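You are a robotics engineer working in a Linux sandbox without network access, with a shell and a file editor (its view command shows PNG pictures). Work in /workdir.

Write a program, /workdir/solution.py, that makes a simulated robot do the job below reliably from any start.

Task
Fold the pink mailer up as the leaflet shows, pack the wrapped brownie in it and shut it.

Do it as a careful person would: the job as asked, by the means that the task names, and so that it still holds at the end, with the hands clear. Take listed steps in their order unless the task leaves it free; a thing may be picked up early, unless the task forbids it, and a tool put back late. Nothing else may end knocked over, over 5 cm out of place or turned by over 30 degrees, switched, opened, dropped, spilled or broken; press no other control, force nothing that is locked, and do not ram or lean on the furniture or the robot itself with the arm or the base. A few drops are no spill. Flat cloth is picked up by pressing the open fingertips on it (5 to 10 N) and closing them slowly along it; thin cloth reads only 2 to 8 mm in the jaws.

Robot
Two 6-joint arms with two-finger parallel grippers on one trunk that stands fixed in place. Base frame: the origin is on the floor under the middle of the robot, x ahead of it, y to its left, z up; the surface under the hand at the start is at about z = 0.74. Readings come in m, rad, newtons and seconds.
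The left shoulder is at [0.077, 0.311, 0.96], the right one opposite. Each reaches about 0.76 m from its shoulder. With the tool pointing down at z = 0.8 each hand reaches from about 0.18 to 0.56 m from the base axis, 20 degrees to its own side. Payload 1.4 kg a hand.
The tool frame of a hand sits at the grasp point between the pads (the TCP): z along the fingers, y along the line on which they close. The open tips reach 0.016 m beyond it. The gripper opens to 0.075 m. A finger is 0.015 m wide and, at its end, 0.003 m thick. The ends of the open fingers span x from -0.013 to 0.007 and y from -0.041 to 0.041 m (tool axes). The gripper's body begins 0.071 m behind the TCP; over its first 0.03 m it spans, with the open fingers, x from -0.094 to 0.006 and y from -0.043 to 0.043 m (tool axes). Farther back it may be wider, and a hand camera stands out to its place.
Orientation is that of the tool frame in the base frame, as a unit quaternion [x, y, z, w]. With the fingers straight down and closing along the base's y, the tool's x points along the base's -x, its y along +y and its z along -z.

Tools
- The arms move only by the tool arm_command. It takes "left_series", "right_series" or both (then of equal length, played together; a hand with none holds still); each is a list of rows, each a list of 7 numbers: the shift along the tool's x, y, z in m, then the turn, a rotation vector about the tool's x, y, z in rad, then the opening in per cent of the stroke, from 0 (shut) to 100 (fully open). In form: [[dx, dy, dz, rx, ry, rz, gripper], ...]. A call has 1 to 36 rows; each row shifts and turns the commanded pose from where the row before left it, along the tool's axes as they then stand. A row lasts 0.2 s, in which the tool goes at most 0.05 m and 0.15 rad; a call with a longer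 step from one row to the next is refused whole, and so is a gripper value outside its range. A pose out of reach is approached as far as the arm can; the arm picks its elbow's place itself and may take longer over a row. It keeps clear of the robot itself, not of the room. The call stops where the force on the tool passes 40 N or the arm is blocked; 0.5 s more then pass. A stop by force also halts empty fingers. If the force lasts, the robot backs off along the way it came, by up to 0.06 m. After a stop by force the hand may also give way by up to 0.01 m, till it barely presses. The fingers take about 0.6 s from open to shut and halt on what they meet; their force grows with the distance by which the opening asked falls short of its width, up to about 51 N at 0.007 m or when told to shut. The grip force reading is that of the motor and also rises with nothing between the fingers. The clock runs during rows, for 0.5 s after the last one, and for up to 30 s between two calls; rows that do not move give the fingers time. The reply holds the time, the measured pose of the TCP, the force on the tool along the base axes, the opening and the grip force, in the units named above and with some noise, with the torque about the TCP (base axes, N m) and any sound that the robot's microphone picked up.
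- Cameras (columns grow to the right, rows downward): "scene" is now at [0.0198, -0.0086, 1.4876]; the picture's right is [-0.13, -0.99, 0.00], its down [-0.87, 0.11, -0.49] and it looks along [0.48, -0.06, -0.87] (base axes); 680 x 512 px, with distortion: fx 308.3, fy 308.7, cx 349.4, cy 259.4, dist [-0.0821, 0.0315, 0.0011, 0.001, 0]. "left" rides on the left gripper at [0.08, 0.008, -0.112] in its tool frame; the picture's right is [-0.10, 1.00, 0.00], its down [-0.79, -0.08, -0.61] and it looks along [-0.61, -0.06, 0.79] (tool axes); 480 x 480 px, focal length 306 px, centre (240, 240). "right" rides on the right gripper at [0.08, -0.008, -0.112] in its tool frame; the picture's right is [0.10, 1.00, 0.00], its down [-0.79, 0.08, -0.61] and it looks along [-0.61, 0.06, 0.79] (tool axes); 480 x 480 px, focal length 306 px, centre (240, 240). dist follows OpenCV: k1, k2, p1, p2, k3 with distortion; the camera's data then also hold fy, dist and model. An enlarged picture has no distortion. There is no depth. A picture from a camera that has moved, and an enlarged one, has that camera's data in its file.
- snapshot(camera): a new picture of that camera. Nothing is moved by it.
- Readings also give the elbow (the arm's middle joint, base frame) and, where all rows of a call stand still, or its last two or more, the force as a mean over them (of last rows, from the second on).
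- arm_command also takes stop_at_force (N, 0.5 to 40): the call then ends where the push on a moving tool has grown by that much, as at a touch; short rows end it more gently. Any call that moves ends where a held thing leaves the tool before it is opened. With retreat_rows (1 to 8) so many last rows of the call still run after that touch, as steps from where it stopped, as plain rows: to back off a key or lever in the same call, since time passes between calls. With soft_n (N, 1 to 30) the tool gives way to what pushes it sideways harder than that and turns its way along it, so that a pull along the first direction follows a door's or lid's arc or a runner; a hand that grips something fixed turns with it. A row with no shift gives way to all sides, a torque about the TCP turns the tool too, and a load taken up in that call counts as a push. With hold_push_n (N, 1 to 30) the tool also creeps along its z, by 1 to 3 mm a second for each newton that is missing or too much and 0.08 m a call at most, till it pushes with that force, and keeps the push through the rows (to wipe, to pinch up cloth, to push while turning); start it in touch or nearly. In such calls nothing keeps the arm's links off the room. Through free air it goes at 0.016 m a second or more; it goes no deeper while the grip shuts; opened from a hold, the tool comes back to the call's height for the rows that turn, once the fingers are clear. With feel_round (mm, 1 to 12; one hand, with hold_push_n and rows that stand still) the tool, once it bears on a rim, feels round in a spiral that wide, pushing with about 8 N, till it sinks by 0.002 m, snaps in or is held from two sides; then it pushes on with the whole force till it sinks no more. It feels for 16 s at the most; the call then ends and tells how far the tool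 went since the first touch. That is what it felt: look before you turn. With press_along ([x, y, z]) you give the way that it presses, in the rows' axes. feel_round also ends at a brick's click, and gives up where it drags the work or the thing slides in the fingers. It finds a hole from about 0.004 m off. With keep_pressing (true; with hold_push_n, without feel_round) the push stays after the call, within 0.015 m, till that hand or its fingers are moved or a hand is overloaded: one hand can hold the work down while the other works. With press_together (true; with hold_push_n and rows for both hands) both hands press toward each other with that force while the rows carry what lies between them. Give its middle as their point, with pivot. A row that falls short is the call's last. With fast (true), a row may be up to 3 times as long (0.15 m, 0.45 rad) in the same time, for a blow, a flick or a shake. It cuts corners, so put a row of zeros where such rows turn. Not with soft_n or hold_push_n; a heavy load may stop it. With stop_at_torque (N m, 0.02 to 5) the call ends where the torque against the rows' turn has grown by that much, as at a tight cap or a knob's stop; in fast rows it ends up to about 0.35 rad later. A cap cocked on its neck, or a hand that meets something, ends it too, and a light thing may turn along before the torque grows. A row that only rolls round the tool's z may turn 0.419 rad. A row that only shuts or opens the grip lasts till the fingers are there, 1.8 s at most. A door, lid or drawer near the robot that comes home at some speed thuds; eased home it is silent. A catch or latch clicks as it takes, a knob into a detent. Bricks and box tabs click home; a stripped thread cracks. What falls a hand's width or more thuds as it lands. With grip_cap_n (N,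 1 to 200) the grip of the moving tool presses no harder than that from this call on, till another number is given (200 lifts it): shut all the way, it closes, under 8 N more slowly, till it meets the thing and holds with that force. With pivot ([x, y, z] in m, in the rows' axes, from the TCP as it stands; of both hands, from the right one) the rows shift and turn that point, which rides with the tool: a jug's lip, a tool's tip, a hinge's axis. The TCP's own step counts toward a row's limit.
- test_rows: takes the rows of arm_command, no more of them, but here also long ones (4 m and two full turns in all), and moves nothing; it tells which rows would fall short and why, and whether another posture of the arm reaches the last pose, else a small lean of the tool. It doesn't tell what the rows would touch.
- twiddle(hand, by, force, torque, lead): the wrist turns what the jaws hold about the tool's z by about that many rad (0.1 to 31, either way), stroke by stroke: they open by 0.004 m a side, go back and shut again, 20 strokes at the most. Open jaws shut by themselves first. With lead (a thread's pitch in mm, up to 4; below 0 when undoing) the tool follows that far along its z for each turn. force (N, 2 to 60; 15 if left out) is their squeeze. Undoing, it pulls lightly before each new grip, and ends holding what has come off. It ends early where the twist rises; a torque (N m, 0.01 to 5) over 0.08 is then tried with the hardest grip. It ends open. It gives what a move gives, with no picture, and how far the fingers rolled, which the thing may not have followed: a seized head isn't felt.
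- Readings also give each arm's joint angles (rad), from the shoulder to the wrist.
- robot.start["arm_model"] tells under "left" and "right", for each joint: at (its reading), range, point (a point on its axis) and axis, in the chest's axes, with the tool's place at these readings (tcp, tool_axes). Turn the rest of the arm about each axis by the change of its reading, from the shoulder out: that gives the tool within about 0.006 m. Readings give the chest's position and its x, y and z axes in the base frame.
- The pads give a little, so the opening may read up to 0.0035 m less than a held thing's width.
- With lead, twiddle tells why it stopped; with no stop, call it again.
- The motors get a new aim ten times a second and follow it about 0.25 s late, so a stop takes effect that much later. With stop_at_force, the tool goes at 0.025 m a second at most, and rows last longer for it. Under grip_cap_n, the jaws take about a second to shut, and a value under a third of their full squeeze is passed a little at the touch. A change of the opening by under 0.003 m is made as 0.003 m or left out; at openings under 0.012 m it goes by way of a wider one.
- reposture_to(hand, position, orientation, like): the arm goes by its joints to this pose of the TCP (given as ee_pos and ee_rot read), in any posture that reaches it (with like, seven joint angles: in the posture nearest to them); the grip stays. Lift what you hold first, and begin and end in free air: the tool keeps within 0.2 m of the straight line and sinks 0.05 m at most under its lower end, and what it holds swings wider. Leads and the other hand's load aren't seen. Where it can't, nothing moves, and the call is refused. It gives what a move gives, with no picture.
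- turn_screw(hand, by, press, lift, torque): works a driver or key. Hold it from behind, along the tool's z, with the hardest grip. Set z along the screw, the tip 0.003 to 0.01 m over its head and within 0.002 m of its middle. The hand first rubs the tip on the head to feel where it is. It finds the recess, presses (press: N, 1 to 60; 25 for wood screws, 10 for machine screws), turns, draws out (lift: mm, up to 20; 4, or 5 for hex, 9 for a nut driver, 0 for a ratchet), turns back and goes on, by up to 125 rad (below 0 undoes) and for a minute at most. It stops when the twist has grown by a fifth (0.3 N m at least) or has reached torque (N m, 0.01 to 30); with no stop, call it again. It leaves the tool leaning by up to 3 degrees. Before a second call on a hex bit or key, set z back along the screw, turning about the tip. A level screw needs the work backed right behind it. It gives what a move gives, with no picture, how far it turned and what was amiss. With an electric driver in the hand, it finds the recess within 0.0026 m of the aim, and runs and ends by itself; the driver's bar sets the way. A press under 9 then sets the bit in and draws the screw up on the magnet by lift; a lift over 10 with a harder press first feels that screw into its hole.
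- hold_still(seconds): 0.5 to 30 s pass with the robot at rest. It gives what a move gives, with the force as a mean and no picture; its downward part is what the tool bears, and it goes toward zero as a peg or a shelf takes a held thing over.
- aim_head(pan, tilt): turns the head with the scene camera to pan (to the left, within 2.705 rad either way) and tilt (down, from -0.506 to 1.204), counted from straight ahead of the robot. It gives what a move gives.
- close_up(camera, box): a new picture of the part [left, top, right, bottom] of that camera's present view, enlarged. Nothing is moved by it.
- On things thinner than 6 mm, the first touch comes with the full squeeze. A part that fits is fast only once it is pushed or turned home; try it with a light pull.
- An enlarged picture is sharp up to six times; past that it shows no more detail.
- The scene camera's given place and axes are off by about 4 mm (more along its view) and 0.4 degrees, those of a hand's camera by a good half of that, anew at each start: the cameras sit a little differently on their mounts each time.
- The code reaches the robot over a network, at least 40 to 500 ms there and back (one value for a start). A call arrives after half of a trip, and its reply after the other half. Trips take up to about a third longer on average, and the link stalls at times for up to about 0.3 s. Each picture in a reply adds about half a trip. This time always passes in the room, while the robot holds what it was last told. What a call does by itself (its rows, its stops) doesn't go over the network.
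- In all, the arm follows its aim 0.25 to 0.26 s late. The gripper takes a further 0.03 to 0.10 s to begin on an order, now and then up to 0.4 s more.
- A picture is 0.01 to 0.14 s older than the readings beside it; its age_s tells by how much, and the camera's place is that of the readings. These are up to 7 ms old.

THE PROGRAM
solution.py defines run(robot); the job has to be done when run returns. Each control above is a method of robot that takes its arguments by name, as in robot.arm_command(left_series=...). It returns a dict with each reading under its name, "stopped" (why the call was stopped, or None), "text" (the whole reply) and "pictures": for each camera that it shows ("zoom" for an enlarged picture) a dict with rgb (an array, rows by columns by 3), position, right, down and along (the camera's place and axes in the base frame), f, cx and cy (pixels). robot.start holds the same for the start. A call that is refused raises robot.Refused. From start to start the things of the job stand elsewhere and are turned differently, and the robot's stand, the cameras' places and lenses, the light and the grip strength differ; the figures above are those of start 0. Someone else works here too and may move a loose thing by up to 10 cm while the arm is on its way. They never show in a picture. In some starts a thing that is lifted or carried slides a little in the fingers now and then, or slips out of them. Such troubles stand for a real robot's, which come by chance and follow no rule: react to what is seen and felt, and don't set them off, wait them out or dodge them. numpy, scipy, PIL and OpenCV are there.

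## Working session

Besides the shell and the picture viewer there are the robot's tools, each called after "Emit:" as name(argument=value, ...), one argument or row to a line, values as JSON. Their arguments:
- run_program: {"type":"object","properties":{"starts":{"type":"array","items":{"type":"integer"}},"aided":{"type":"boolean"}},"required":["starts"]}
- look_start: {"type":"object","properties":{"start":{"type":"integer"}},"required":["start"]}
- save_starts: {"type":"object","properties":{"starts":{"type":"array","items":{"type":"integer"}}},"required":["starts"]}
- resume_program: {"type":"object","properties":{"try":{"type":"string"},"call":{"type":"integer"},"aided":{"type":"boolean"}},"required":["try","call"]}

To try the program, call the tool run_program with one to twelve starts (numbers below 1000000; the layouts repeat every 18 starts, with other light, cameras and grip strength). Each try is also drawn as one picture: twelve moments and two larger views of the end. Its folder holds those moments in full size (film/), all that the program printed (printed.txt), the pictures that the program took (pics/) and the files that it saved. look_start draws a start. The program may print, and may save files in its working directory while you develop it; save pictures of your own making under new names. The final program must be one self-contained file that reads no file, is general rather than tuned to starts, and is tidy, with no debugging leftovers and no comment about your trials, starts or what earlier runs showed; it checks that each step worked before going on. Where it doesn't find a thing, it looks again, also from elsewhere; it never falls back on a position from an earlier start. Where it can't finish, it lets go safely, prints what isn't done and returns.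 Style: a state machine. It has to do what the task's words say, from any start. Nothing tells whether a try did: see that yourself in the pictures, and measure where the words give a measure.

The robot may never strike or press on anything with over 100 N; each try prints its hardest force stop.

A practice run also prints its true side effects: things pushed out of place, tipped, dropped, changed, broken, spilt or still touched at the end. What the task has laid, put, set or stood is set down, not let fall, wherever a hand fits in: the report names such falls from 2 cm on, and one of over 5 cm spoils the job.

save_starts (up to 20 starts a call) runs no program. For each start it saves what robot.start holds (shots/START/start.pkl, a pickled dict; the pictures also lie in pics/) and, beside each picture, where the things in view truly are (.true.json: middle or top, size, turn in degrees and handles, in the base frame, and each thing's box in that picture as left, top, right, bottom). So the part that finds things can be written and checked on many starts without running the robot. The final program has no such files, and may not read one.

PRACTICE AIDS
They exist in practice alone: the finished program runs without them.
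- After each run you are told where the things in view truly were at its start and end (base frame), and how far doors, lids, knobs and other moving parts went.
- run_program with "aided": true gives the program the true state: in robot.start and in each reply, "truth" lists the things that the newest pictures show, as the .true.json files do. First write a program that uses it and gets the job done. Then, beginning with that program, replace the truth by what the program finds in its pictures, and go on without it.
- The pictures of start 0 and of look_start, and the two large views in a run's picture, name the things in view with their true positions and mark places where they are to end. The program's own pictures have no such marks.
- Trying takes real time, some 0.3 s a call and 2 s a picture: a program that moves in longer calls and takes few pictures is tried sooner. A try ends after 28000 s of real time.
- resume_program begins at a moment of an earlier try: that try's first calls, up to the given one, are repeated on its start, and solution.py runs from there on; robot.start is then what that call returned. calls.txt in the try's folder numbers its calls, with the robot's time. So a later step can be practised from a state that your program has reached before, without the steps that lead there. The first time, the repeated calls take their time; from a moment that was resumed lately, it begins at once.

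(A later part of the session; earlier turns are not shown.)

```bash
cd /workdir && cat src/d_mailer.py
```

```text
# -------------------------------------------------------------- the mailer
# Its frame: origin on the table under the middle of the floor, x to the right, y to the lid.

CARD = 0.003


def _panels():
    """name: (parent, point on the crease, axis that folds it up, outline), all in mm on the flat blank."""
    def whole(half):
        return half + [(-u, v) for u, v in half[::-1]]

    def flip(outline, su, sv):
        return [(su * u, sv * v) for u, v in outline][::su * sv]

    panels = {
        "floor": (None, (0, 0), X, whole([(85.2, -56.5), (88.3, -56.5), (88.3, 56.5), (85.2, 56.5)])),
        "front": ("floor", (0, -56.5), -X, whole([(3.7, -104.6), (7.4, -107.1), (10.4, -114.5), (85.2, -114.5), (85.2, -56.5)])),
        "back": ("floor", (0, 56.5), X, whole([(85.2, 56.5), (85.2, 114.5), (77.2, 114.5)])),
        "lid": ("back", (0, 114.5), X, whole([(77.2, 114.5), (77.2, 116.5), (77.2, 217.3), (77.2, 223.8), (72.2, 223.8)])),
        "tuck": ("lid", (0, 223.8), X, whole([(72.2, 223.8), (72.2, 256), (70.7, 263.6), (66.4, 270.1), (60, 274.5), (52, 276)])),
    }
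    ear = [(85.2, 59.6), (134, 59.6), (137.4, 63.2), (137.4, 96.4), (112.6, 110.4), (85.2, 112.5)]
    wing = [(77.2, 116.5), (84.6, 117.6), (92, 121.2), (98.6, 126.8), (112.6, 143), (126, 163.5), (126, 200.4), (77.2, 217.3)]
    outer = [(88.3, -56.5), (93, -57.8), (146.3, -57.8), (146.3, -53.6), (146.3, 53.6), (146.3, 57.8), (93, 57.8), (88.3, 56.5)]
    top = [(146.3, -53.6), (153, -53.4), (153, 53.4), (146.3, 53.6)]
    inner = [(153, -53.4), (209, -51.2), (209, -40), (212, -39), (212, -20), (209, -19),
             (209, 19), (212, 20), (212, 39), (209, 40), (209, 51.2), (153, 53.4)]
    for side, s in (("right", 1), ("left", -1)):
        panels[side + " front ear"] = ("front", (85.2 * s, 0), -Y * s, flip(ear, s, -1))
        panels[side + " back ear"] = ("back", (85.2 * s, 0), -Y * s, flip(ear, s, 1))
        panels[side + " wing"] = ("lid", (77 * s, 0), -Y * s, flip(wing, s, 1))
        panels[side + " outer"] = ("floor", (88.3 * s, 0), -Y * s, flip(outer, s, 1))
        panels[side + " top"] = (side + " outer", (146.3 * s, 0), -Y * s, flip(top, s, 1))
        panels[side + " inner"] = (side + " top", (153 * s, 0), -Y * s, flip(inner, s, 1))
    return panels


PANELS = _panels()
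NAMES = list(PANELS)
SLOTS = [[(a, c), (a, d), (b, d), (b, c)] for a, b in ((79.4, 83.8), (-83.8, -79.4)) for c, d in ((17.8, 41.6), (-41.6, -17.8))]


def fold(angles):
    """Each panel's move from the flat blank, in the mailer's frame, for {name: degrees}."""
    moves = {None: np.eye(4)}
    for name, (parent, (u, v), axis, _) in PANELS.items():
        moves[name] = moves[parent] @ turn_about(np.array([u * MM, v * MM, CARD / 2]), axis * angles.get(name, 0) * DEG)
    return moves


def panels_at(place, angles):
    """The moves of all panels as one array, for a mailer whose frame is at place."""
    moves = fold(angles)
    return place @ np.array([moves[name] for name in NAMES])


def outlines(place, angles):
    return [apply(T, np.c_[PANELS[name][3], np.full(len(PANELS[name][3]), 1.5)] * MM)
            for name, T in zip(NAMES, panels_at(place, angles))]


def _shapes():
    """A map of each panel at 0.25 mm (0 none, 1 near a crease, 2 near a cut), and points along its rim."""
    def draw(outline, holes, corner, size):
        mask = np.zeros(size[::-1], np.uint8)
        for corners, value in [(outline, 1)] + [(hole, 0) for hole in holes]:
            cv2.fillPoly(mask, [np.int32((np.array(corners) - corner) * 64)], value, shift=4)
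        return mask

    maps, rim = [], []
    for k, (name, (*_, outline)) in enumerate(PANELS.items()):
        holes = SLOTS if name == "floor" else []
        corner = np.min(outline, 0) - 2
        size = np.int32((np.max(outline, 0) + 2 - corner) * 4)
        joined = [n for n in NAMES if PANELS[n][0] == name or PANELS[name][0] == n]
        others = sum(draw(PANELS[n][3], [], corner, size) for n in joined)
        own = draw(outline, holes, corner, size)
        to_cut = cv2.distanceTransform(np.uint8(own + others > 0), cv2.DIST_L2, 3)
        to_rim = cv2.distanceTransform(own, cv2.DIST_L2, 3)
        maps.append((corner * MM, own * np.uint8(1 + (to_cut <= to_rim + 2))))
        for corners in map(np.array, [outline] + holes):
            for a, b in zip(corners, np.roll(corners, -1, 0)):
                count = int(np.linalg.norm(b - a) / 4)
                rim += [[k, *(a + t * (b - a)) * MM, w, *unit(b - a), 0]
                        for t in (np.arange(count) + 0.5) / max(count, 1) for w in (0, CARD)]
    rim = np.array(rim)
    return maps, rim[:, 0].astype(int), rim[:, 1:4], rim[:, 4:]


MAPS, RIM_PANEL, RIM, RIM_WAY = _shapes()


def cast(panels, rays, which=range(len(NAMES)), behind=None):
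    """Depth and colour (1 face, 0.25 cut edge, 0 none) that rays meet, for panels given in the camera's axes."""
    depth, colour = (np.full(len(rays), 9.0), np.zeros(len(rays))) if behind is None else map(np.copy, behind)
    for k in which:
        (corner, cells), T = MAPS[k], inv(panels[k]).astype(np.float32)
        eye, d = T[:3, 3], T[:3, :3] @ rays.T
        for n, w in enumerate(np.linspace(0, CARD, 3)[::-1 if eye[2] > 0 else 1]):
            t = np.float32(w - eye[2]) / (d[2] + 1e-9)
            col, row = (eye[:2, None] + t * d[:2] - corner[:, None]) * 4000 + 0.5
            near = np.nonzero((t > 0) & (t < depth) & (col >= 0) & (row >= 0) & (col < cells.shape[1]) & (row < cells.shape[0]))[0]
            kind = cells[row[near].astype(int), col[near].astype(int)]
            hit, kind = near[kind > 0], kind[kind > 0]
            depth[hit], colour[hit] = t[hit], np.where((kind == 2) & (n > 0), 0.25, 1)
    return depth, colour


def fit_edges(picture, layout, x, spread, reach, skip=()):
    """Fit x so that the card's edges fall on the picture's; layout(x) gives the panels in the camera's axes.

    Returns x, the count of edge points that were met, and the count of those in view.
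    """
    start, x, prior = np.array(x, float), np.array(x, float), np.asarray(spread, float) ** -2.0

    def project(panels, k, points):
        return picture.pixels(np.einsum("nij,nj->ni", panels[k, :3, :3], points) + panels[k, :3, 3])

    for far in reach:
        panels = layout(x)
        at = project(panels, RIM_PANEL, RIM)
        along = project(panels, RIM_PANEL, RIM + 1e-4 * RIM_WAY) - at
        across = along[:, ::-1] * [1, -1] / (np.linalg.norm(along, axis=1)[:, None] + 1e-12)
        fall = cast(panels, picture.rays(at - 1.2 * across))[1] - cast(panels, picture.rays(at + 1.2 * across))[1]
        inside = ((at > 4) & (at < np.array(picture.card.shape[::-1]) - 5)).all(1)
        use = np.nonzero((np.abs(fall) > 0.5) & inside & ~np.isin(RIM_PANEL, skip))[0]
        if len(use) < 20:
            return x, 0, len(use)
        at, out = at[use], across[use] * np.sign(fall[use])[:, None]
        t = np.arange(-far - 2, far + 2.1, 0.5)
        line = (at[:, None] + t[:, None] * out[:, None]).astype(np.float32)
        profile = cv2.remap(picture.card if far > 5 else picture.rosy, line, None, cv2.INTER_LINEAR, borderMode=cv2.BORDER_REPLICATE)
        if far <= 5:
            profile /= profile.max(1, keepdims=True).clip(10)
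        free = cv2.remap(picture.free, line, None, cv2.INTER_NEAREST)[:, 2:-2]
        drop = (profile[:, :-4] - profile[:, 4:]) * free
        k = np.clip((drop * np.exp(-0.5 * (t[2:-2] / far) ** 2)).argmax(1), 1, drop.shape[1] - 2)
        a, b, c = (drop[np.arange(len(use)), k + j] for j in (-1, 0, 1))
        offset = t[k + 2] + 0.5 * np.clip(0.5 * (a - c) / np.minimum(a - 2 * b + c, -1e-6), -1, 1)
        in_view = free[:, free.shape[1] // 2] > 0
        seen = in_view & (b > 0.16)
        J = np.stack([((project(layout(x + e), RIM_PANEL[use], RIM[use]) - at) * out).sum(1) / 1e-5 for e in 1e-5 * np.eye(len(x))], 1)
        step = np.zeros(len(x))
        for n in range(8):
            w = seen / (1 + ((offset - J @ step) * (1 + 0.5 * n) / (far + 3)) ** 2) ** 2 / far
            step = np.linalg.solve((J.T * w) @ J + np.diag(prior), (J.T * w) @ offset + prior * (start - x))
        x += step
    return x, int((seen & (np.abs(offset - J @ step) < 1.6)).sum()), int(in_view.sum())


def carried(name):
    """Numbers of a panel and of all that hang on it."""
    return [NAMES.index(name)] + [k for n in NAMES if PANELS[n][0] == name for k in carried(n)]


class Mailer:
    """Where the mailer lies (x, y, turn) and how far each crease is folded (degrees)."""

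    def __init__(self, x, angles=None):
        self.x = np.array(x, float)
        self.angles = {**dict.fromkeys(NAMES[1:], 0.0), **(angles or {})}
        self.met, self.wrong = 0, 1                   # shares of its edges that a picture bore out, and of its area that it did not

    @property
    def frame(self):
        return on_table(self.x)

    @property
    def corners(self):
        return np.concatenate(outlines(self.frame, self.angles))

    def __getitem__(self, name):
        return self.angles[name]

    def search(self, picture, turns):
        """Find it anywhere on the table, at one of these turns."""
        plan = Plan(picture, (0.42, 0.05), 0.75, 0.005)
        card, best = plan.show(picture.card), (-1, None)
        for turn in turns:
            inside = plan.paint(outlines(on_table([*self.x[:2], turn]), self.angles))
            value, shift = plan.match(card, inside, cv2.dilate(inside, np.ones((9, 9))))
            if value > best[0]:
                best = value, np.r_[self.x[:2] + shift, turn]
        self.x = best[1]

    def fit(self, picture, unknown, reach):
        """Fit it to an enlarged picture; the creases named in unknown may stand at any angle."""
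        camera = inv(picture.pose)
        rows, cols = np.nonzero(picture.free[::3, ::3])
        rays, card = picture.rays(np.c_[cols, rows] * 3.0), picture.card[rows * 3, cols * 3]

        def refine(names, reach, skip=()):
            def layout(x):
                return panels_at(camera @ on_table(x), {**self.angles, **dict(zip(names, x[3:]))})

            x, met, in_view = fit_edges(picture, layout, np.r_[self.x, [self[n] for n in names]],
                                        [0.02, 0.02, 0.1] + [3] * len(names), reach, skip)
            self.x, self.met = x[:3], met / max(in_view, 60)
            self.angles.update(zip(names, x[3:]))

        unsure = [k for name in unknown for k in carried(name)]
        refine([], reach, unsure)
        for name in unknown:
            moving = carried(name)
            still = cast(panels_at(camera @ self.frame, self.angles), rays, set(range(len(NAMES))) - set(moving))
            tries = np.arange(-30 if "ear" in name else -6 if "wing" in name else 0, 121, 2.5 if len(moving) < 4 else 1.5)
            if name == "back":                        # lying and standing, it looks much the same from above
                tries = tries[np.abs(tries - self[name]) < 45]
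            wrong = [((cast(panels_at(camera @ self.frame, {**self.angles, name: t}), rays, moving, still)[1] - card) ** 2).sum()
                     for t in tries]
            self.angles[name] = float(tries[np.argmin(wrong + 0.2 * np.abs(tries - self[name]))])
        refine([n for n in self.angles if n in unknown or abs(self[n]) > 0.5 or n == "lid"], (8, 5, 3, 3))
        colour = cast(panels_at(camera @ self.frame, self.angles), rays)[1]
        self.wrong = (np.abs(colour - card) > 0.8).sum() / max((colour == 1).sum(), 1)

    def locate_camera(self, picture, shift, turn, reach):
        """The pose from which a picture of the flat blank was truly taken, or None."""
        def camera(x):
            return pose(picture.pose[:3, 3] + x[:3], rot(x[3:]) @ picture.pose[:3, :3])

        panels = panels_at(self.frame, self.angles)
        x, met, in_view = fit_edges(picture, lambda x: inv(camera(x)) @ panels, np.zeros(6), [shift] * 3 + [turn] * 3, reach)
        return camera(x) if met > max(60, 0.7 * in_view) else None


# --------------------------------------------------- the brownie, the table

BROWNIE = np.array([0.105, 0.052, 0.028])
BAND = 0.042


def block(place, length, width, height):
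    """Corners of a block that stands at place."""
    return apply(place, list(itertools.product((-length / 2, length / 2), (-width / 2, width / 2), (0, height))))


def match_brownie(picture, middle, half, scale, turns):
    """Score and place (x, y, turn) of the best match, near middle, for two dark brown ends about a pale band."""
    length, width, height = BROWNIE
    plan = Plan(picture, middle, half, scale, TABLE_Z + height)
    image, best = plan.show(np.clip(picture.level, -0.7, 0.6) - 0.3 * picture.brown), (-1, None)
    for turn in turns:
        place = on_table([*middle[:2], turn])
        body = plan.paint([block(place, *BROWNIE)])
        top, band = (plan.paint([block(place @ pose(Z * height), n, width, 0)]) for n in (length, BAND))
        mask = cv2.dilate(body, np.ones((2 * int(0.008 / scale) + 1,) * 2)) - body * (1 - top)
        value, shift = plan.match(image, 1.5 * band - top, mask)
        if value > best[0]:
            best = value, np.r_[middle[:2] + shift, turn]
    return best


class Table:
    """How far each spot of the table is from its edges and from the other things on it."""

    def __init__(self, picture, shapes):
        """shapes: those of the job's things, which do not count."""
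        self.plan = Plan(picture, (0.45, 0), 0.6, 0.003)
        level = self.plan.show(picture.level)
        detail = cv2.GaussianBlur(level, (0, 0), 0.8) - cv2.GaussianBlur(level, (0, 0), 2)      # soft shadows have none
        own = cv2.dilate(self.plan.paint(shapes), np.ones((7, 7))) > 0
        edges = cv2.morphologyEx(np.uint8(np.abs(detail) > 0.018), cv2.MORPH_CLOSE, np.ones((3, 3))) * ~own
        _, labels, stats, _ = cv2.connectedComponentsWithStats(edges)
        _, labels = cv2.connectedComponents(np.uint8((edges == 0) | (stats[labels, 4] < 150)), connectivity=4)
        self.clear = labels == np.bincount(labels[own]).argmax()
        self.view, self.pink = picture, np.uint8(picture.card > 0.4)
        for corners in shapes:
            hull = cv2.convexHull(np.int32(picture.project(corners)))
            cv2.polylines(cv2.fillConvexPoly(self.pink, hull, 0), [hull], True, 0, 9)
        self.pink = cv2.dilate(cv2.erode(self.pink, np.ones((3, 3))), np.ones((5, 5)))

    def other_pink(self, picture):
        """Mask of what else is pink in an enlarged picture from the same place."""
        rows, cols = np.indices(picture.card.shape)
        source = self.view.project(apply(picture.pose, picture.rays(np.c_[cols.ravel(), rows.ravel()])))
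        return cv2.remap(self.pink, np.float32(source).reshape(*rows.shape, 2), None, cv2.INTER_NEAREST)

    def room(self, without=()):
        """A function that tells how near points come to anything, these further shapes included."""
        clear = self.clear & (self.plan.paint(without) == 0)
        distance = cv2.distanceTransform(np.uint8(clear), cv2.DIST_L2, 5) * self.plan.scale

        def nearest(points):
            cols, rows = np.clip((points[:, :2] - self.plan.corner) / self.plan.scale + 0.5, 0, self.plan.size - 1).astype(int).T
            return distance[rows, cols].min()
        return nearest


class Eyes:
    """The scene camera, and what it has shown of the mailer, the brownie and the table."""

    def __init__(self, robot):
        self.robot = robot
        self.fix = np.eye(4)                          # from the camera's given pose to its true one
        self.mailer = Mailer((0.4, 0, 0))
        self.pan = self.view = self.zoom = self.brownie = self.table = None

    def picture(self, reply, name):
        picture = Picture(reply["pictures"][name])
        picture.pose = self.fix @ picture.pose
        return picture

    def face(self, pan=0.0):
        """Take a plain picture with the head turned so."""
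        if pan != self.pan:
            self.robot.aim_head(pan=pan, tilt=1.12)
        self.pan, self.view = pan, self.picture(self.robot.snapshot(camera="scene"), "scene")

    def close_up(self, points, margin):
        """An enlarged picture of these points, with so many of the plain picture's pixels around them."""
        at, size = self.view.project(points), np.array(self.view.card.shape[::-1])
        half = size * min(0.5, ((np.ptp(at, axis=0) / 2 + margin) / size).max())
        middle = np.clip((at.min(0) + at.max(0)) / 2, half, size - half)
        return self.picture(self.robot.close_up(camera="scene", box=np.r_[middle - half, middle + half].tolist()), "zoom")

    def fit_mailer(self, guess, unknown):
        """The mailer as an enlarged picture shows it, starting from this guess."""
        self.zoom, fits = self.close_up(guess.corners, 14), []
        if self.table:
            self.zoom.free *= 1 - self.table.other_pink(self.zoom)
        for reach in ((6,), (24, 16, 10)):
            fits.append(Mailer(guess.x, guess.angles))
            fits[-1].fit(self.zoom, unknown, reach)
            if fits[-1].met > 0.72:
                break
        return max(fits, key=lambda fit: fit.met)

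    def find_mailer(self):
        """Look for the flat blank all over the table; tells whether it was found."""
        self.mailer.search(self.view, np.arange(-180, 180, 4) * DEG)
        self.mailer = self.fit_mailer(self.mailer, [])
        return self.mailer.met > 0.5

    def measure(self, *guesses):
        """See where the mailer is, and how the creases of the best of these guesses stand; returns how far it has moved."""
        before, guesses = self.mailer, guesses or [{}]
        fits = [self.fit_mailer(Mailer(before.x, {**before.angles, **guess}), list(guess)) for guess in guesses]
        for turns in (np.arange(-40, 41, 4), np.arange(44, 320, 6)):
            if any(fit.met > 0.5 and fit.wrong < 0.25 for fit in fits):
                break
            self.face()
            for guess in guesses:
                moved = Mailer(before.x, {**before.angles, **guess})
                moved.search(self.view, before.x[2] + turns * DEG)
                fits.append(self.fit_mailer(moved, list(guess)))
        found = max(fits, key=lambda fit: fit.met - fit.wrong)
        require(found.met > 0.4, "the mailer cannot be made out")
        distance = np.linalg.norm((found.x - before.x) * [1, 1, 0.1])
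        if distance > 0.012 and guesses[0]:           # creases are read well only from a good first guess of its place
            found = max(found, self.fit_mailer(found, list(guesses[0])), key=lambda fit: fit.met - fit.wrong)
        self.mailer = found
        return distance

    def brownie_near(self, x, half=0.1):
        """Look closely for the brownie near x; tells whether it is there."""
        picture = self.close_up(block(on_table(x), *[2 * half] * 2, 0), 0)
        _, x = match_brownie(picture, x, half, 0.002, np.arange(0, 180, 6) * DEG)
        score, x = match_brownie(picture, x, 0.09, 0.001, x[2] + np.arange(-4.5, 5, 1.5) * DEG)
        if score > 0.6:
            self.brownie = x
        return score > 0.6

    def find_brownie(self):
        """Look for it all over the table; tells whether it was found."""
        for _ in range(4):
            _, x = match_brownie(self.view, np.array([0.45, -0.05]), 0.5, 0.004, np.arange(0, 180, 10) * DEG)
            if self.brownie_near(x):
                return True
            cv2.circle(self.view.level, np.int32(self.view.project(np.r_[x[:2], TABLE_Z])).tolist(), 25, 0, -1)
        return False

    def true_up(self):
        """Correct the camera's distance and tilt by the flat blank, whose size is known."""
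        true = self.mailer.locate_camera(self.zoom, 0.005, 0.005, (5, 3, 3))
        if true is not None:
            self.fix = true @ inv(self.zoom.pose) @ self.fix

    def map_table(self):
        self.face()
        self.table = Table(self.view, outlines(self.mailer.frame, self.mailer.angles) + [block(on_table(self.brownie), *BROWNIE)])
```

```bash
cd /workdir && cat src/a_base.py src/c_see.py
```

```text
"""Fold the pink mailer up, pack the wrapped brownie in it and shut it.

The scene camera fits a hinged model of the mailer to its pictures, which tells where the mailer lies and how far
each crease is folded. Each arm is calibrated by its own camera's views of the flat blank. Then one hand holds the
card while the other folds it, in the leaflet's order. The state machine is the class Job, at the end of the file.
"""

import itertools
import re

import cv2
import numpy as np
from scipy.optimize import least_squares
from scipy.spatial.transform import Rotation

MM = 0.001
DEG = np.pi / 180
X, Y, Z = np.eye(3)


class Trouble(Exception):
    """A step cannot be finished."""


def require(condition, trouble):
    if not condition:
        raise Trouble(trouble)


# ---------------------------------------------------------------- geometry

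def unit(v):
    v = np.asarray(v, float)
    return v / np.linalg.norm(v)


def rot(v):
    return cv2.Rodrigues(np.asarray(v, float))[0]


def rotvec(R):
    return Rotation.from_matrix(R).as_rotvec()


def pose(p=(0, 0, 0), R=None):
    """The 4 x 4 matrix of a place and a rotation."""
    T = np.eye(4)
    T[:3, 3] = p
    if R is not None:
        T[:3, :3] = R
    return T


def pose6(x):
    return pose(x[:3], rot(x[3:]))


def inv(T):
    return pose(-T[:3, :3].T @ T[:3, 3], T[:3, :3].T)


def apply(T, p):
    return np.asarray(p, float) @ T[:3, :3].T + T[:3, 3]


def shifted(T, d):
    return pose(T[:3, 3] + d, T[:3, :3])


def turn_about(point, v):
    R = rot(v)
    return pose(point - R @ point, R)


def gap6(A, B):
    """Shift and turn that lead from pose A to pose B."""
    return np.r_[B[:3, 3] - A[:3, 3], rotvec(B[:3, :3] @ A[:3, :3].T)]


def blend(A, B, t):
    d = gap6(A, B) * t
    return pose(A[:3, 3] + d[:3], rot(d[3:]) @ A[:3, :3])


def facing(z, x):
    """Rotation with the fingers along z and the camera's side towards x."""
    z = unit(z)
    x = unit(np.asarray(x, float) - z * np.dot(x, z))
    return np.c_[x, np.cross(z, x), z]


# ---------------------------------------------------------------- pictures

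TABLE_Z = 0.74
# The part of a hand camera's picture that its own open gripper hides.
GRIPPER = [(0, 290), (145, 175), (175, 175), (170, 325), (298, 335), (298, 175), (335, 175), (480, 300), (480, 480), (0, 480)]


class Picture:
    """A picture with its camera's lens and pose, and what its colours tell."""

    def __init__(self, data, gripper=False):
        self.rgb = np.ascontiguousarray(data["rgb"])
        axes = Rotation.from_matrix(np.c_[data["right"], data["down"], data["along"]]).as_matrix()
        self.pose = pose(data["position"], axes)
        self.f = np.array([data["f"], data.get("fy", data["f"])])
        self.centre = np.array([data["cx"], data["cy"]]) - 0.5
        self.dist = np.array(data["dist"]) if "dist" in data else None

        log = np.log(cv2.GaussianBlur(self.rgb.astype(np.float32), (0, 0), 0.8) + 12)
        level, red, blue = log.mean(2), log[..., 0] - log[..., 1], log[..., 2] - log[..., 1]
        grey = (red < 0.14) & (level >= np.percentile(level, 85) - 0.5)
        if grey.sum() > 500:
            red, blue = red - np.median(red[grey]), blue - np.median(blue[grey])
        self.level = level - np.median(level[grey] if grey.sum() > 500 else level)
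        self.card = np.clip(red / 0.27, 0, 1) * np.clip((blue + 0.1) / 0.06, 0, 1)
        self.brown = np.clip(red / 0.2, 0, 1) * np.clip((-blue - 0.03) / 0.08, 0, 1)
        self.rosy = np.exp(level) * (np.exp(red) - 1) * np.clip((blue + 0.16) / 0.06, 0, 1)
        dark = ((self.level < -0.42) & (self.card < 0.5)).astype(np.uint8)
        self.free = 1 - cv2.dilate(cv2.erode(dark, np.ones((7, 7))), np.ones((13, 13)))   # not hidden by an arm
        if gripper:
            self.free = cv2.fillPoly(np.ones_like(dark), [np.array(GRIPPER)], 0)
            self.level *= self.free

    def pixels(self, d):
        """Where points given in the camera's axes fall."""
        xy = d[..., :2] / np.maximum(d[..., 2:], 1e-3)
        if self.dist is not None:
            k1, k2, p1, p2, k3 = self.dist
            x, y = xy[..., 0], xy[..., 1]
            r = np.minimum(x * x + y * y, 3)
            g = 1 + r * (k1 + r * (k2 + r * k3))
            xy = np.stack([x * g + 2 * p1 * x * y + p2 * (r + 2 * x * x),
                           y * g + p1 * (r + 2 * y * y) + 2 * p2 * x * y], -1)
        return xy * self.f + self.centre

    def project(self, points):
        return self.pixels(apply(inv(self.pose), points))

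    def rays(self, pixels):
        """Directions, in the camera's axes, of the pixels of a picture without distortion."""
        return np.c_[(pixels - self.centre) / self.f, np.ones(len(pixels))].astype(np.float32)


class Plan:
    """A square of a level plane as a picture shows it from above: columns along x, rows along y."""

    def __init__(self, picture, middle, half, scale, z=TABLE_Z):
        self.eye, self.scale, self.z = picture.pose[:3, 3], scale, z
        self.corner = np.asarray(middle, float)[:2] - half
        self.size = 2 * int(half / scale) + 1
        gx, gy = np.meshgrid(*(self.corner[:, None] + scale * np.arange(self.size)))
        self.source = picture.project(np.stack([gx, gy, np.full(gx.shape, z)], -1)).astype(np.float32)

    def show(self, image):
        return cv2.remap(image, self.source, None, cv2.INTER_LINEAR)

    def cells(self, points):
        """Where the camera sees these points on the plane."""
        d = points - self.eye
        return (self.eye[:2] + d[..., :2] * (self.z - self.eye[2]) / d[..., 2:] - self.corner) / self.scale

    def paint(self, shapes):
        """Mask of what these convex shapes, given by their corners in the room, cover."""
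        image = np.zeros((self.size, self.size), np.float32)
        for corners in shapes:
            cv2.fillConvexPoly(image, cv2.convexHull(np.int32(self.cells(corners) * 16)), 1, shift=4)
        return image

    def match(self, image, pattern, mask):
        """The best correlation of the image with the pattern within the mask, and the shift that gives it."""
        x, y, w, h = cv2.boundingRect(np.uint8(mask))
        weight, pattern = mask[y:y + h, x:x + w] / mask.sum(), pattern[y:y + h, x:x + w]
        pattern = pattern - (pattern * weight).sum()
        pairs = (image, weight), (image ** 2, weight), (image, pattern * weight)
        mean, square, cross = (cv2.matchTemplate(a, b, cv2.TM_CCORR) for a, b in pairs)
        _, value, _, at = cv2.minMaxLoc(cross / np.sqrt((square - mean ** 2 + 0.02) * (pattern ** 2 * weight).sum()))
        return value, (np.array(at) - (x, y)) * self.scale


def on_table(x):
    return pose([x[0], x[1], TABLE_Z], rot(Z * x[2]))


def finger_end(picture, near):
    """Pixel of the end of the dark finger that points up near the given pixel, or None."""
    x0, y0 = int(near[0]) - 22, int(near[1]) - 28
    level = picture.rgb[y0:y0 + 64, x0:x0 + 44].max(2).astype(np.float32)
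    dark = np.percentile(level[-12:], 10)
    _, labels, stats, _ = cv2.connectedComponentsWithStats((level < dark + 30).astype(np.uint8))
    k = 1 + np.argmax(stats[1:, 4] * (stats[1:, 1] + stats[1:, 3] == len(level)))
    top = stats[k, 1]
    col = int(np.nonzero(labels[top] == k)[0].mean())
    if not (5 <= top < 56 and 8 <= col <= 35):
        return None
    patch = level[top - 4:top + 5, col - 7:col + 8]
    behind = np.median(patch[:2])
    if patch[:2].std() > 8 or behind < dark + 70:
        return None
    cover = np.clip((behind - patch) / (behind - dark), 0, 1)
    cover[cover < 0.12] = 0
    middle = (cover[4:7] * np.arange(15)).sum() / cover[4:7].sum()
    return np.array([x0 + col - 7 + middle, y0 + top + 4.5 - cover[:, 5:10].sum(0).max()])
```

```bash
cd /workdir && cat src/b_arm.py; cat dev/openr.py dev/calr.py dev/hov.py
```

```text
# -------------------------------------------------------------------- arms

JOINTS = [0, 1, 3, 4, 5, 6]
STIFFNESS = np.array([80, 80, 80, 10, 10, 10.0])      # N m / rad
DRAG = [[0.009, 0.006, 0.017, 0.017, 0.020, 0.016],   # rad that friction holds a joint back, moving up
        [0.004, 0.013, 0.019, 0.022, 0.019, 0.013]]   # and down
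MOST_LEAD = 0.13                                      # an aim farther beyond the tool makes the robot stop as blocked
OPEN = 75                                             # mm between the fingers
FULL = 200                                            # the grip cap that is none
TIP = np.array([0.0, 0.0, 0.016])                     # middle of the fingers' ends, from the TCP
TIP_CORNERS = np.array([(0.0045, y, 0.0157) for y in (-0.0397, 0.0397)])   # what its camera sees of an open hand's ends
# The hand's corners that stand out farthest, from the fingertips: its camera, its jaws' rail and its wrist.
HAND = np.array([(0.102, y, z) for y in (-0.02, 0.02) for z in (-0.122, -0.158)]
                + [(x, y, -0.095) for x in (0.006, -0.094) for y in (-0.046, 0.046)] + [(-0.01, 0, -0.2)])
TRUNK_FRONT, TRUNK_TOP = 0.15, 0.90                   # the plate that the shoulders stand on
# Expected size of each calibration term: base, joint zeros, camera mount, gear play, sag.
CALIBRATION_SPREAD = np.r_[[0.01] * 3, [0.02] * 3, [0.06] * 6, [0.004] * 3, [0.01] * 3, [0.002] * 6, [0.1] * 6]


class Chain:
    """The arm's kinematics as the motors know them."""

    def __init__(self, model, chest):
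        self.at = np.array(model["at"])[JOINTS]
        self.low, self.high = np.array(model["range"])[JOINTS].T
        self.point = np.array(model["point"])[JOINTS] + chest
        self.axis = np.array([unit(model["axis"][j]) for j in JOINTS])
        axes = Rotation.from_matrix(np.array(model["tool_axes"]).T).as_matrix()
        self.tool = pose(np.array(model["tcp"]) + chest, axes)

    def forward(self, q):
        """Tool pose, joint axes and joint points."""
        R, t = np.eye(3), np.zeros(3)
        axes, points = np.empty((6, 3)), np.empty((6, 3))
        for j in range(6):
            axes[j], points[j] = R @ self.axis[j], R @ self.point[j] + t
            R = R @ rot(self.axis[j] * (q[j] - self.at[j]))
            t = points[j] - R @ self.point[j]
        return pose(t, R) @ self.tool, axes, points

    def jacobian(self, q, at=(0, 0, 0)):
        T, axes, points = self.forward(q)
        return np.vstack([np.cross(axes, apply(T, at) - points).T, axes.T])

    def weight_torque(self, q):
        """What the arm's own weight asks of each joint."""
        T, axes, points = self.forward(q)
        moment = np.cross(apply(T, [-0.04, 0, -0.12]) - points, -8 * Z)
        moment[:3] += np.cross((points[2] + points[3]) / 2 - points[:3], -15 * Z)
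        moment[:2] += np.cross((points[2] - points[1]) / 2, -15 * Z)
        return (axes * moment).sum(1)


class Arm:
    """One arm: where its fingertips truly are, and what to command to get them somewhere."""

    def __init__(self, name, start):
        self.name = name
        self.side = 1 if name == "right" else -1
        self.chain = Chain(start["arm_model"][name], start["chest position"])
        self.aim = self.read_pose(start)
        self.mount = inv(self.aim) @ Picture(start["pictures"][name]).pose
        self.grip = OPEN
        self.way = np.zeros(6)                        # the way each joint last moved
        self.push = np.zeros(3)
        self.load = 0                                 # N that the fingers carry
        self.adrift = False                           # the robot's aim may not be the one that is kept here
        self.known = 0                                # pictures that its calibration rests on
        self.drag = np.array(DRAG)
        self.terms = np.zeros(len(CALIBRATION_SPREAD))
        self.tip_from_camera = inv(self.mount) @ pose(TIP)
        self.update(start)
        self.goal = self.tip

    def read_pose(self, reply):
        return pose(reply[self.name + "_ee_pos"], Rotation.from_quat(reply[self.name + "_ee_rot"]).as_matrix())

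    def refine(self, q, T, trust):
        """Joint angles near q that agree with the tool pose T."""
        weight = np.array([1, 1, 1, 0.15, 0.15, 0.15]) * trust
        A = self.chain.jacobian(q) * weight[:, None]
        self.q = q + np.linalg.solve(A.T @ A + np.eye(6), A.T @ (gap6(self.chain.forward(q)[0], T) * weight))

    def learn(self):
        """After a move through free air, correct the friction of the joints that moved."""
        short = (self.planned - self.q) * self.way
        for j in np.nonzero((self.travel > 0.015) & (np.abs(short) < 0.02))[0]:
            self.drag[int(self.way[j] < 0), j] += 0.2 * (short[j] - 0.001)

    def update(self, reply):
        self.refine(np.array(reply[self.name + "_joint angles"])[JOINTS], self.read_pose(reply), 3)
        self.gap = reply[self.name + "_finger_gap"] / MM

    def camera_at(self, q, way, terms=None):
        """The true pose of the hand's camera at these joint readings."""
        t = self.terms if terms is None else terms
        sag = t[24:30] * self.chain.weight_torque(q) / STIFFNESS
        T = self.chain.forward(q + t[6:12] + (t[18:24] - 0.0025) * way + sag)[0]
        base = shifted(turn_about(self.chain.point[0], t[3:6]), t[:3])
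        return base @ T @ pose6(t[12:18]) @ self.mount

    def tip_at(self, q, way):
        return self.camera_at(q, way) @ self.tip_from_camera

    @property
    def camera(self):
        return self.camera_at(self.q, self.way)

    @property
    def tip(self):
        return self.tip_at(self.q, self.way)

    def solve(self, T, q=None):
        """Joint readings that put the fingertips at T, or None if T is out of reach."""
        q = self.chain.at if q is None else q
        weight = np.array([1, 1, 1, 0.2, 0.2, 0.2])
        for _ in range(50):
            miss = gap6(self.tip_at(q, 0), T) * weight
            if np.abs(miss).max() < 5e-5:
                return q
            A = self.chain.jacobian(q, TIP) * weight[:, None]
            step = np.linalg.solve(A.T @ A + 1e-5 * np.eye(6), A.T @ miss)
            q = np.clip(q + step * min(1, 0.4 / np.abs(step).max()), self.chain.low + 0.06, self.chain.high - 0.06)
        return None

    def nearest(self, T, q):
        """Joint readings that put the fingertips at T's place with the hand turned a little off, or None."""
        low, high = self.chain.low + 0.06, self.chain.high - 0.06
        weight = np.array([1, 1, 1, 0.02, 0.02, 0.02])
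        fit = least_squares(lambda x: gap6(self.tip_at(x, 0), T) * weight, np.clip(q, low, high), bounds=(low, high))
        return fit.x if np.linalg.norm(fit.fun[:3]) < 0.003 and np.linalg.norm(fit.fun[3:]) < 0.02 * 25 * DEG else None

    def reaches(self, T):
        """Whether the fingertips get to T with the hand clear of the trunk."""
        corners = apply(T, HAND)
        clear = (corners[:, 0] > TRUNK_FRONT + 0.015) | (corners[:, 2] > TRUNK_TOP + 0.02)
        return clear.all() and self.solve(T) is not None

    def stiffness(self, direction):
        """Newtons that it takes to push the fingertips a metre that way."""
        return 1 / ((self.chain.jacobian(self.q, TIP)[:3].T @ direction) ** 2 / STIFFNESS).sum()

    def friction(self, q, way):
        """How far the command has to lead each joint to keep it moving that way."""
        lead = np.where(way > 0, self.drag[0], self.drag[1])
        lead[1] += 0.0023 * abs(self.chain.weight_torque(q)[1])
        return lead * way

    def plan(self, steps):
        """Motor aims and grips, row by row, for a list of Steps."""
        rows, way, opening = [], self.way, self.grip
        reached = turned = q = self.planned if self.push.any() else self.q
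        T, push = self.goal, self.push
        for step in steps:
            end = T if step.pose is None else step.pose
            grip = opening if step.grip is None else step.grip
            d = gap6(T, end)
            n = max(step.rows, int(np.ceil(max(np.linalg.norm(d[:3]), 0.17 * np.linalg.norm(d[3:])) / (step.pace * MM))))
            for k in range(1, n + 1):
                exact = self.solve(blend(T, end, k / n), q)
                q = self.nearest(blend(T, end, k / n), q) if exact is None else exact
                require(q is not None, f"the {self.name} hand cannot reach {np.round(end[:3, 3], 3)}")
                need = q - (self.terms[18:24] - 0.0025) * way - reached
                moving = np.abs(need) > 0.002
                new_way = np.where(moving, np.sign(need), way)
                if k == 1 and (new_way != way).any():
                    rows.append((self.motor_aim(reached, new_way, push), opening))
                turned, way = np.where(new_way != way, reached, turned), new_way
                reached = np.where(moving, q - (self.terms[18:24] - 0.0025) * way, reached)
                force = push + (step.push - push) * k / n
                rows.append((self.motor_aim(reached, way, force), opening + (grip - opening) * k / n))
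            T, push, opening = end, step.push, grip
        self.goal, self.push, self.way, self.grip = T, push, way, opening
        self.planned, self.travel = reached, np.abs(reached - turned)
        return rows

    def motor_aim(self, q, way, force):
        """The pose to command so that the soft joints stand at q while the fingertips push with this force."""
        lean = self.chain.jacobian(q, TIP)[:3].T @ (force + self.load * Z) / STIFFNESS
        lean *= min(1, MOST_LEAD / (np.linalg.norm(self.chain.jacobian(q)[:3] @ lean) + 1e-9))
        return self.chain.forward(np.clip(q + self.friction(q, way) + lean, self.chain.low, self.chain.high))[0]

    def row(self, aim, grip):
        """The row of arm_command that takes the motors' aim there."""
        step, self.aim = inv(self.aim) @ aim, aim
        return np.r_[step[:3, 3], rotvec(step[:3, :3]), np.clip(100 * grip / OPEN, 0, 100)].tolist()

    def calibrate(self, views):
        """Fit the arm's errors to (joints, ways, true camera pose) triples; returns the usual miss that is left."""
        weight = np.r_[[1 / 0.0006] * 3, [1 / 0.003] * 3]

        def misses(x):
            gaps = [gap6(self.camera_at(q, way, x * CALIBRATION_SPREAD), T) * weight for q, way, T in views]
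            return np.r_[np.concatenate(gaps), x]

        fit = least_squares(misses, self.terms / CALIBRATION_SPREAD, loss="soft_l1", f_scale=2, max_nfev=15)
        self.terms = fit.x * CALIBRATION_SPREAD
        self.goal = self.tip
        return np.median(np.linalg.norm((fit.fun[:6 * len(views)].reshape(-1, 6) / weight)[:, :3], axis=1))

    def find_tips(self, picture, ends):
        """Place the fingertips by the pixels at which the hand's camera has seen the end of each."""
        if all(ends):
            seen = np.array([np.median(pixels, 0) for pixels in ends])
            fit = least_squares(lambda x: (picture.pixels(apply(inv(self.mount), TIP_CORNERS + x)) - seen).ravel(), np.zeros(3))
            self.tip_from_camera = inv(self.mount) @ pose(TIP + fit.x)
            self.goal = self.tip


class Step:
    """A straight piece of a hand's path: end pose, mm a row, opening in mm, and force to bear on the work."""

    def __init__(self, pose=None, pace=20, grip=None, push=(0, 0, 0), rows=1):
        self.pose, self.pace, self.grip, self.push, self.rows = pose, pace, grip, np.array(push, float), rows


class Hands:
    """Both arms behind the robot's arm_command."""

    def __init__(self, robot):
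        self.robot = robot
        self.left, self.right = Arm("left", robot.start), Arm("right", robot.start)
        self.both = (self.left, self.right)
        self.reply = robot.start
        self.clicks = 0

    def take(self, reply):
        """Note a reply's readings and sounds."""
        self.reply = reply
        self.clicks += sum(line.count("click") for line in reply["text"].splitlines() if line.startswith("heard"))
        for arm in self.both:
            arm.update(reply)

    def move(self, paths):
        """Play {arm: [Step, ...]} together."""
        plans = {arm: arm.plan(steps) for arm, steps in paths.items()}
        count = max(map(len, plans.values()))
        todo = [{arm: rows[min(k, len(rows) - 1)] for arm, rows in plans.items()} for k in range(count)]
        while todo:
            series, played = {arm.name + "_series": [] for arm in todo[0]}, []
            for k, ends in enumerate(todo):
                gaps = [gap6(arm.aim, T) for arm, (T, _) in ends.items()]
                parts = 1 + int(max(max(np.linalg.norm(d[:3]) / 0.049, np.linalg.norm(d[3:]) / 0.148) for d in gaps))
                if len(played) + parts > 36:
                    break
                for left_over in range(parts, 0, -1):
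                    for arm, (T, grip) in ends.items():
                        series[arm.name + "_series"].append(arm.row(blend(arm.aim, T, 1 / left_over), grip))
                    played.append((k, {arm: arm.aim for arm in ends}))
            self.take(self.robot.arm_command(**series))
            stop, short = self.reply["stopped"], re.search(r"out of reach.*?row (\d+).*?short by ([\d.]+)", self.reply["text"])
            if stop:
                holding = {arm: (arm.aim, arm.grip) for arm in self.both if arm not in plans and arm.push.any()}
                self.lose_aims()
                require("left the tool" in stop, "the arms were " + stop)
                k, _ = played[int(re.search(r"row (\d+)", stop)[1]) - 1]
                todo = [{**ends, **holding} for ends in todo[min(k + 1, len(todo) - 1):]]
                continue
            k, aims = played[int(short[1]) - 1 if short else -1]
            for arm, aim in aims.items():
                arm.aim, arm.adrift = aim, arm.adrift or bool(short)
            require(not short or float(short[2]) < 0.025, "a pose was out of reach")
            todo = todo[k + 1:]

    def grip(self, arm, opening, force=FULL):
        """Work the fingers alone, to this opening or till they press with this force."""
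        if force == FULL and opening == arm.grip == 0:      # just lifting the cap leaves a light hold as it is
            self.grip(arm, 0, 45)
        arm.grip, arm.load = opening, 0
        rows = [[0, 0, 0, 0, 0, 0, 100 * opening / OPEN]] * (3 if force > 50 else 6)
        self.take(self.robot.arm_command(**{arm.name + "_series": rows}, grip_cap_n=force))
        arm.adrift = arm.adrift or "out of reach" in self.reply["text"]
        if self.reply["stopped"]:
            self.lose_aims()

    def lose_aims(self):
        """A stop sets both arms' aims to about where they stand."""
        for arm in self.both:
            arm.aim, arm.adrift = arm.read_pose(self.reply), True

    def anchor(self, arm):
        """In free air, tell the arm its aim outright, which a stop may have shifted."""
        self.take(self.robot.reposture_to(hand=arm.name, position=arm.aim[:3, 3].tolist(), like=self.reply[arm.name + "_joint angles"],
                                          orientation=Rotation.from_matrix(arm.aim[:3, :3]).as_quat().tolist()))
        arm.adrift = False

    def glide(self, paths):
        """Move through free air, come to rest, and learn from where the arms end."""
        for arm in paths:
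            if arm.adrift:
                self.anchor(arm)
        self.move({arm: steps + [Step(push=steps[-1].push, rows=2)] for arm, steps in paths.items()})
        for arm in paths:
            arm.learn()

    def place(self, paths, within=0.001):
        """Glide, then correct until the fingertips are where they should be."""
        self.glide(paths)
        for _ in range(3):
            off = [arm for arm in paths if np.linalg.norm(arm.tip[:3, 3] - arm.goal[:3, 3]) > within]
            if off:
                self.move({arm: [Step(rows=2)] for arm in off})


exec(open('/workdir/dev/hov.py').read().split("if __name__")[0])
import os,re
from multiprocessing import Pool
def data(f):
    d=json.load(open(f[:-3]+'json'));d['rgb']=cv2.imread(f)[...,::-1];return d
class Fake:
    def __init__(s,r):
        fs=sorted(glob.glob(r+'/pics/*.png'));s.z=[f for f in fs if 'zoom' in f];s.s=[f for f in fs if 'scene' in f][1]
    def aim_head(s,**k):pass
    def snapshot(s,**k):return {'pictures':{'scene':data(s.s)}}
    def close_up(s,**k):return {'pictures':{'zoom':data(s.z[0])}}
def one(r):
    F=Fake(r);E=Eyes(F);E.face();ok=E.find_mailer();m0=E.mailer.met
    if 'OLD' in os.environ:E.measure();E.true_up()
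    d=gap6(E.view.pose if 'OLD' in os.environ else inv(E.fix)@E.view.pose,E.fix@load(F.s).pose);mv=E.measure();mv2=E.measure()
    return '%s %s met %.2f -> %.2f moved %.1f %.1f fix %s x %s'%(os.path.basename(r),ok,m0,E.mailer.met,mv*1e3,mv2*1e3,(d*[1e3,1e3,1e3,57,57,57]).round(1),(E.mailer.x*[1e3,1e3,57.3]).round(1))
if __name__=='__main__':
    rs={}
    for r in sorted(glob.glob('runs/0[6-9]*')+glob.glob('runs/1*')):
        if os.path.exists(r+'/pics/004_zoom.png') and os.path.exists(r+'/pics/003_scene.png') and os.path.exists(r+'/pics/000_left.png'):rs[r.split('start')[1]]=r
    cv2.setNumThreads(1)
    with Pool(2) as P:print('\n'.join(P.map(one,list(rs.values()))))
exec(open('/workdir/dev/hov.py').read().split("if __name__")[0])
import os,pickle
def run(r,x0,save=None):
    fs=sorted(glob.glob(r+'/pics/*.png'));z=[f for f in fs if 'zoom' in f]
    m=Mailer(x0);Z0=load(z[1]);m.fit(Z0,[],(24,16,10));m.fit(Z0,[],(6,))
    true=m.locate_camera(Z0,.005,.005,(5,3,3));fix=true@inv(Z0.pose)
    hs=[f for f in fs if 'right' in f and not f.endswith('000_right.png')];nxt=[f for f in z if f>hs[0]][0];hs=[f for f in hs if f<nxt]
    p=load(nxt);p.pose=fix@p.pose;m2=Mailer(m.x);m2.fit(p,[],(6,));print(r,'moved',((m2.x-m.x)*[1e3,1e3,100]).round(1),'met %.2f'%m.met)
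    ims=[]
    for f in hs:
        p=load(f,gripper=True);panels=panels_at(m.frame,m.angles)
        cam=lambda x:pose(p.pose[:3,3]+x[:3],rot(x[3:])@p.pose[:3,:3])
        x,met,n=fit_edges(p,lambda x:inv(cam(x))@panels,np.zeros(6),[.01]*3+[.1]*3,(40,30,20,14,8,5,3,3))
        print('  ',f[-13:],met,n,'%.2f'%(met/max(n,1)),(x*[1e3,1e3,1e3,57,57,57]).round(1))
        im=p.rgb[...,::-1].copy();p.pose=cam(x)
        for o in outlines(m.frame,m.angles):
            if (apply(inv(p.pose),o)[:,2]>.02).all():cv2.polylines(im,[np.int32(p.project(o)*16)],True,(0,255,0),1,cv2.LINE_AA,4)
        ims.append(cv2.resize(np.vstack([im,cv2.cvtColor(np.uint8(p.card*255),8)]),None,fx=.6,fy=.6))
    return np.hstack(ims+[ims[0]*0]*(5-len(ims)))
if __name__=='__main__':
    a=run('runs/104_start106',[.38,.103,-54*DEG]);b=run('runs/112_start110',[.346,-.044,-30*DEG]);cv2.imwrite('view/a.png',np.vstack([a,b]))
import sys,glob,json,cv2,numpy as np
G={'__name__':'sol'};exec(compile(''.join(open(f).read() for f in sorted(glob.glob('/workdir/src/[a-f]_*.py'))),'solution.py','exec'),G);globals().update({k:v for k,v in G.items() if k[0]!='_'})
def load(f,**k):
    d=json.load(open(f[:-3]+'json'));d['rgb']=cv2.imread(f)[...,::-1];return Picture(d,**k)
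if __name__=='__main__':
  for n in '034 172 413 431 449 536'.split():
    p=load('runs/112_start112/pics/%s_right.png'%n,gripper=True);mid=np.array([.522,-.212,np.pi/2]) if n>'1' else np.array([.37,-.178,26*DEG])
    s,x=match_brownie(p,mid,.12,.002,mid[2]+np.arange(-24,25,4)*DEG);print(n,round(s,2),((x-mid)*[1e3,1e3,1/DEG]).round(),p.pose[:3,3].round(3))
```

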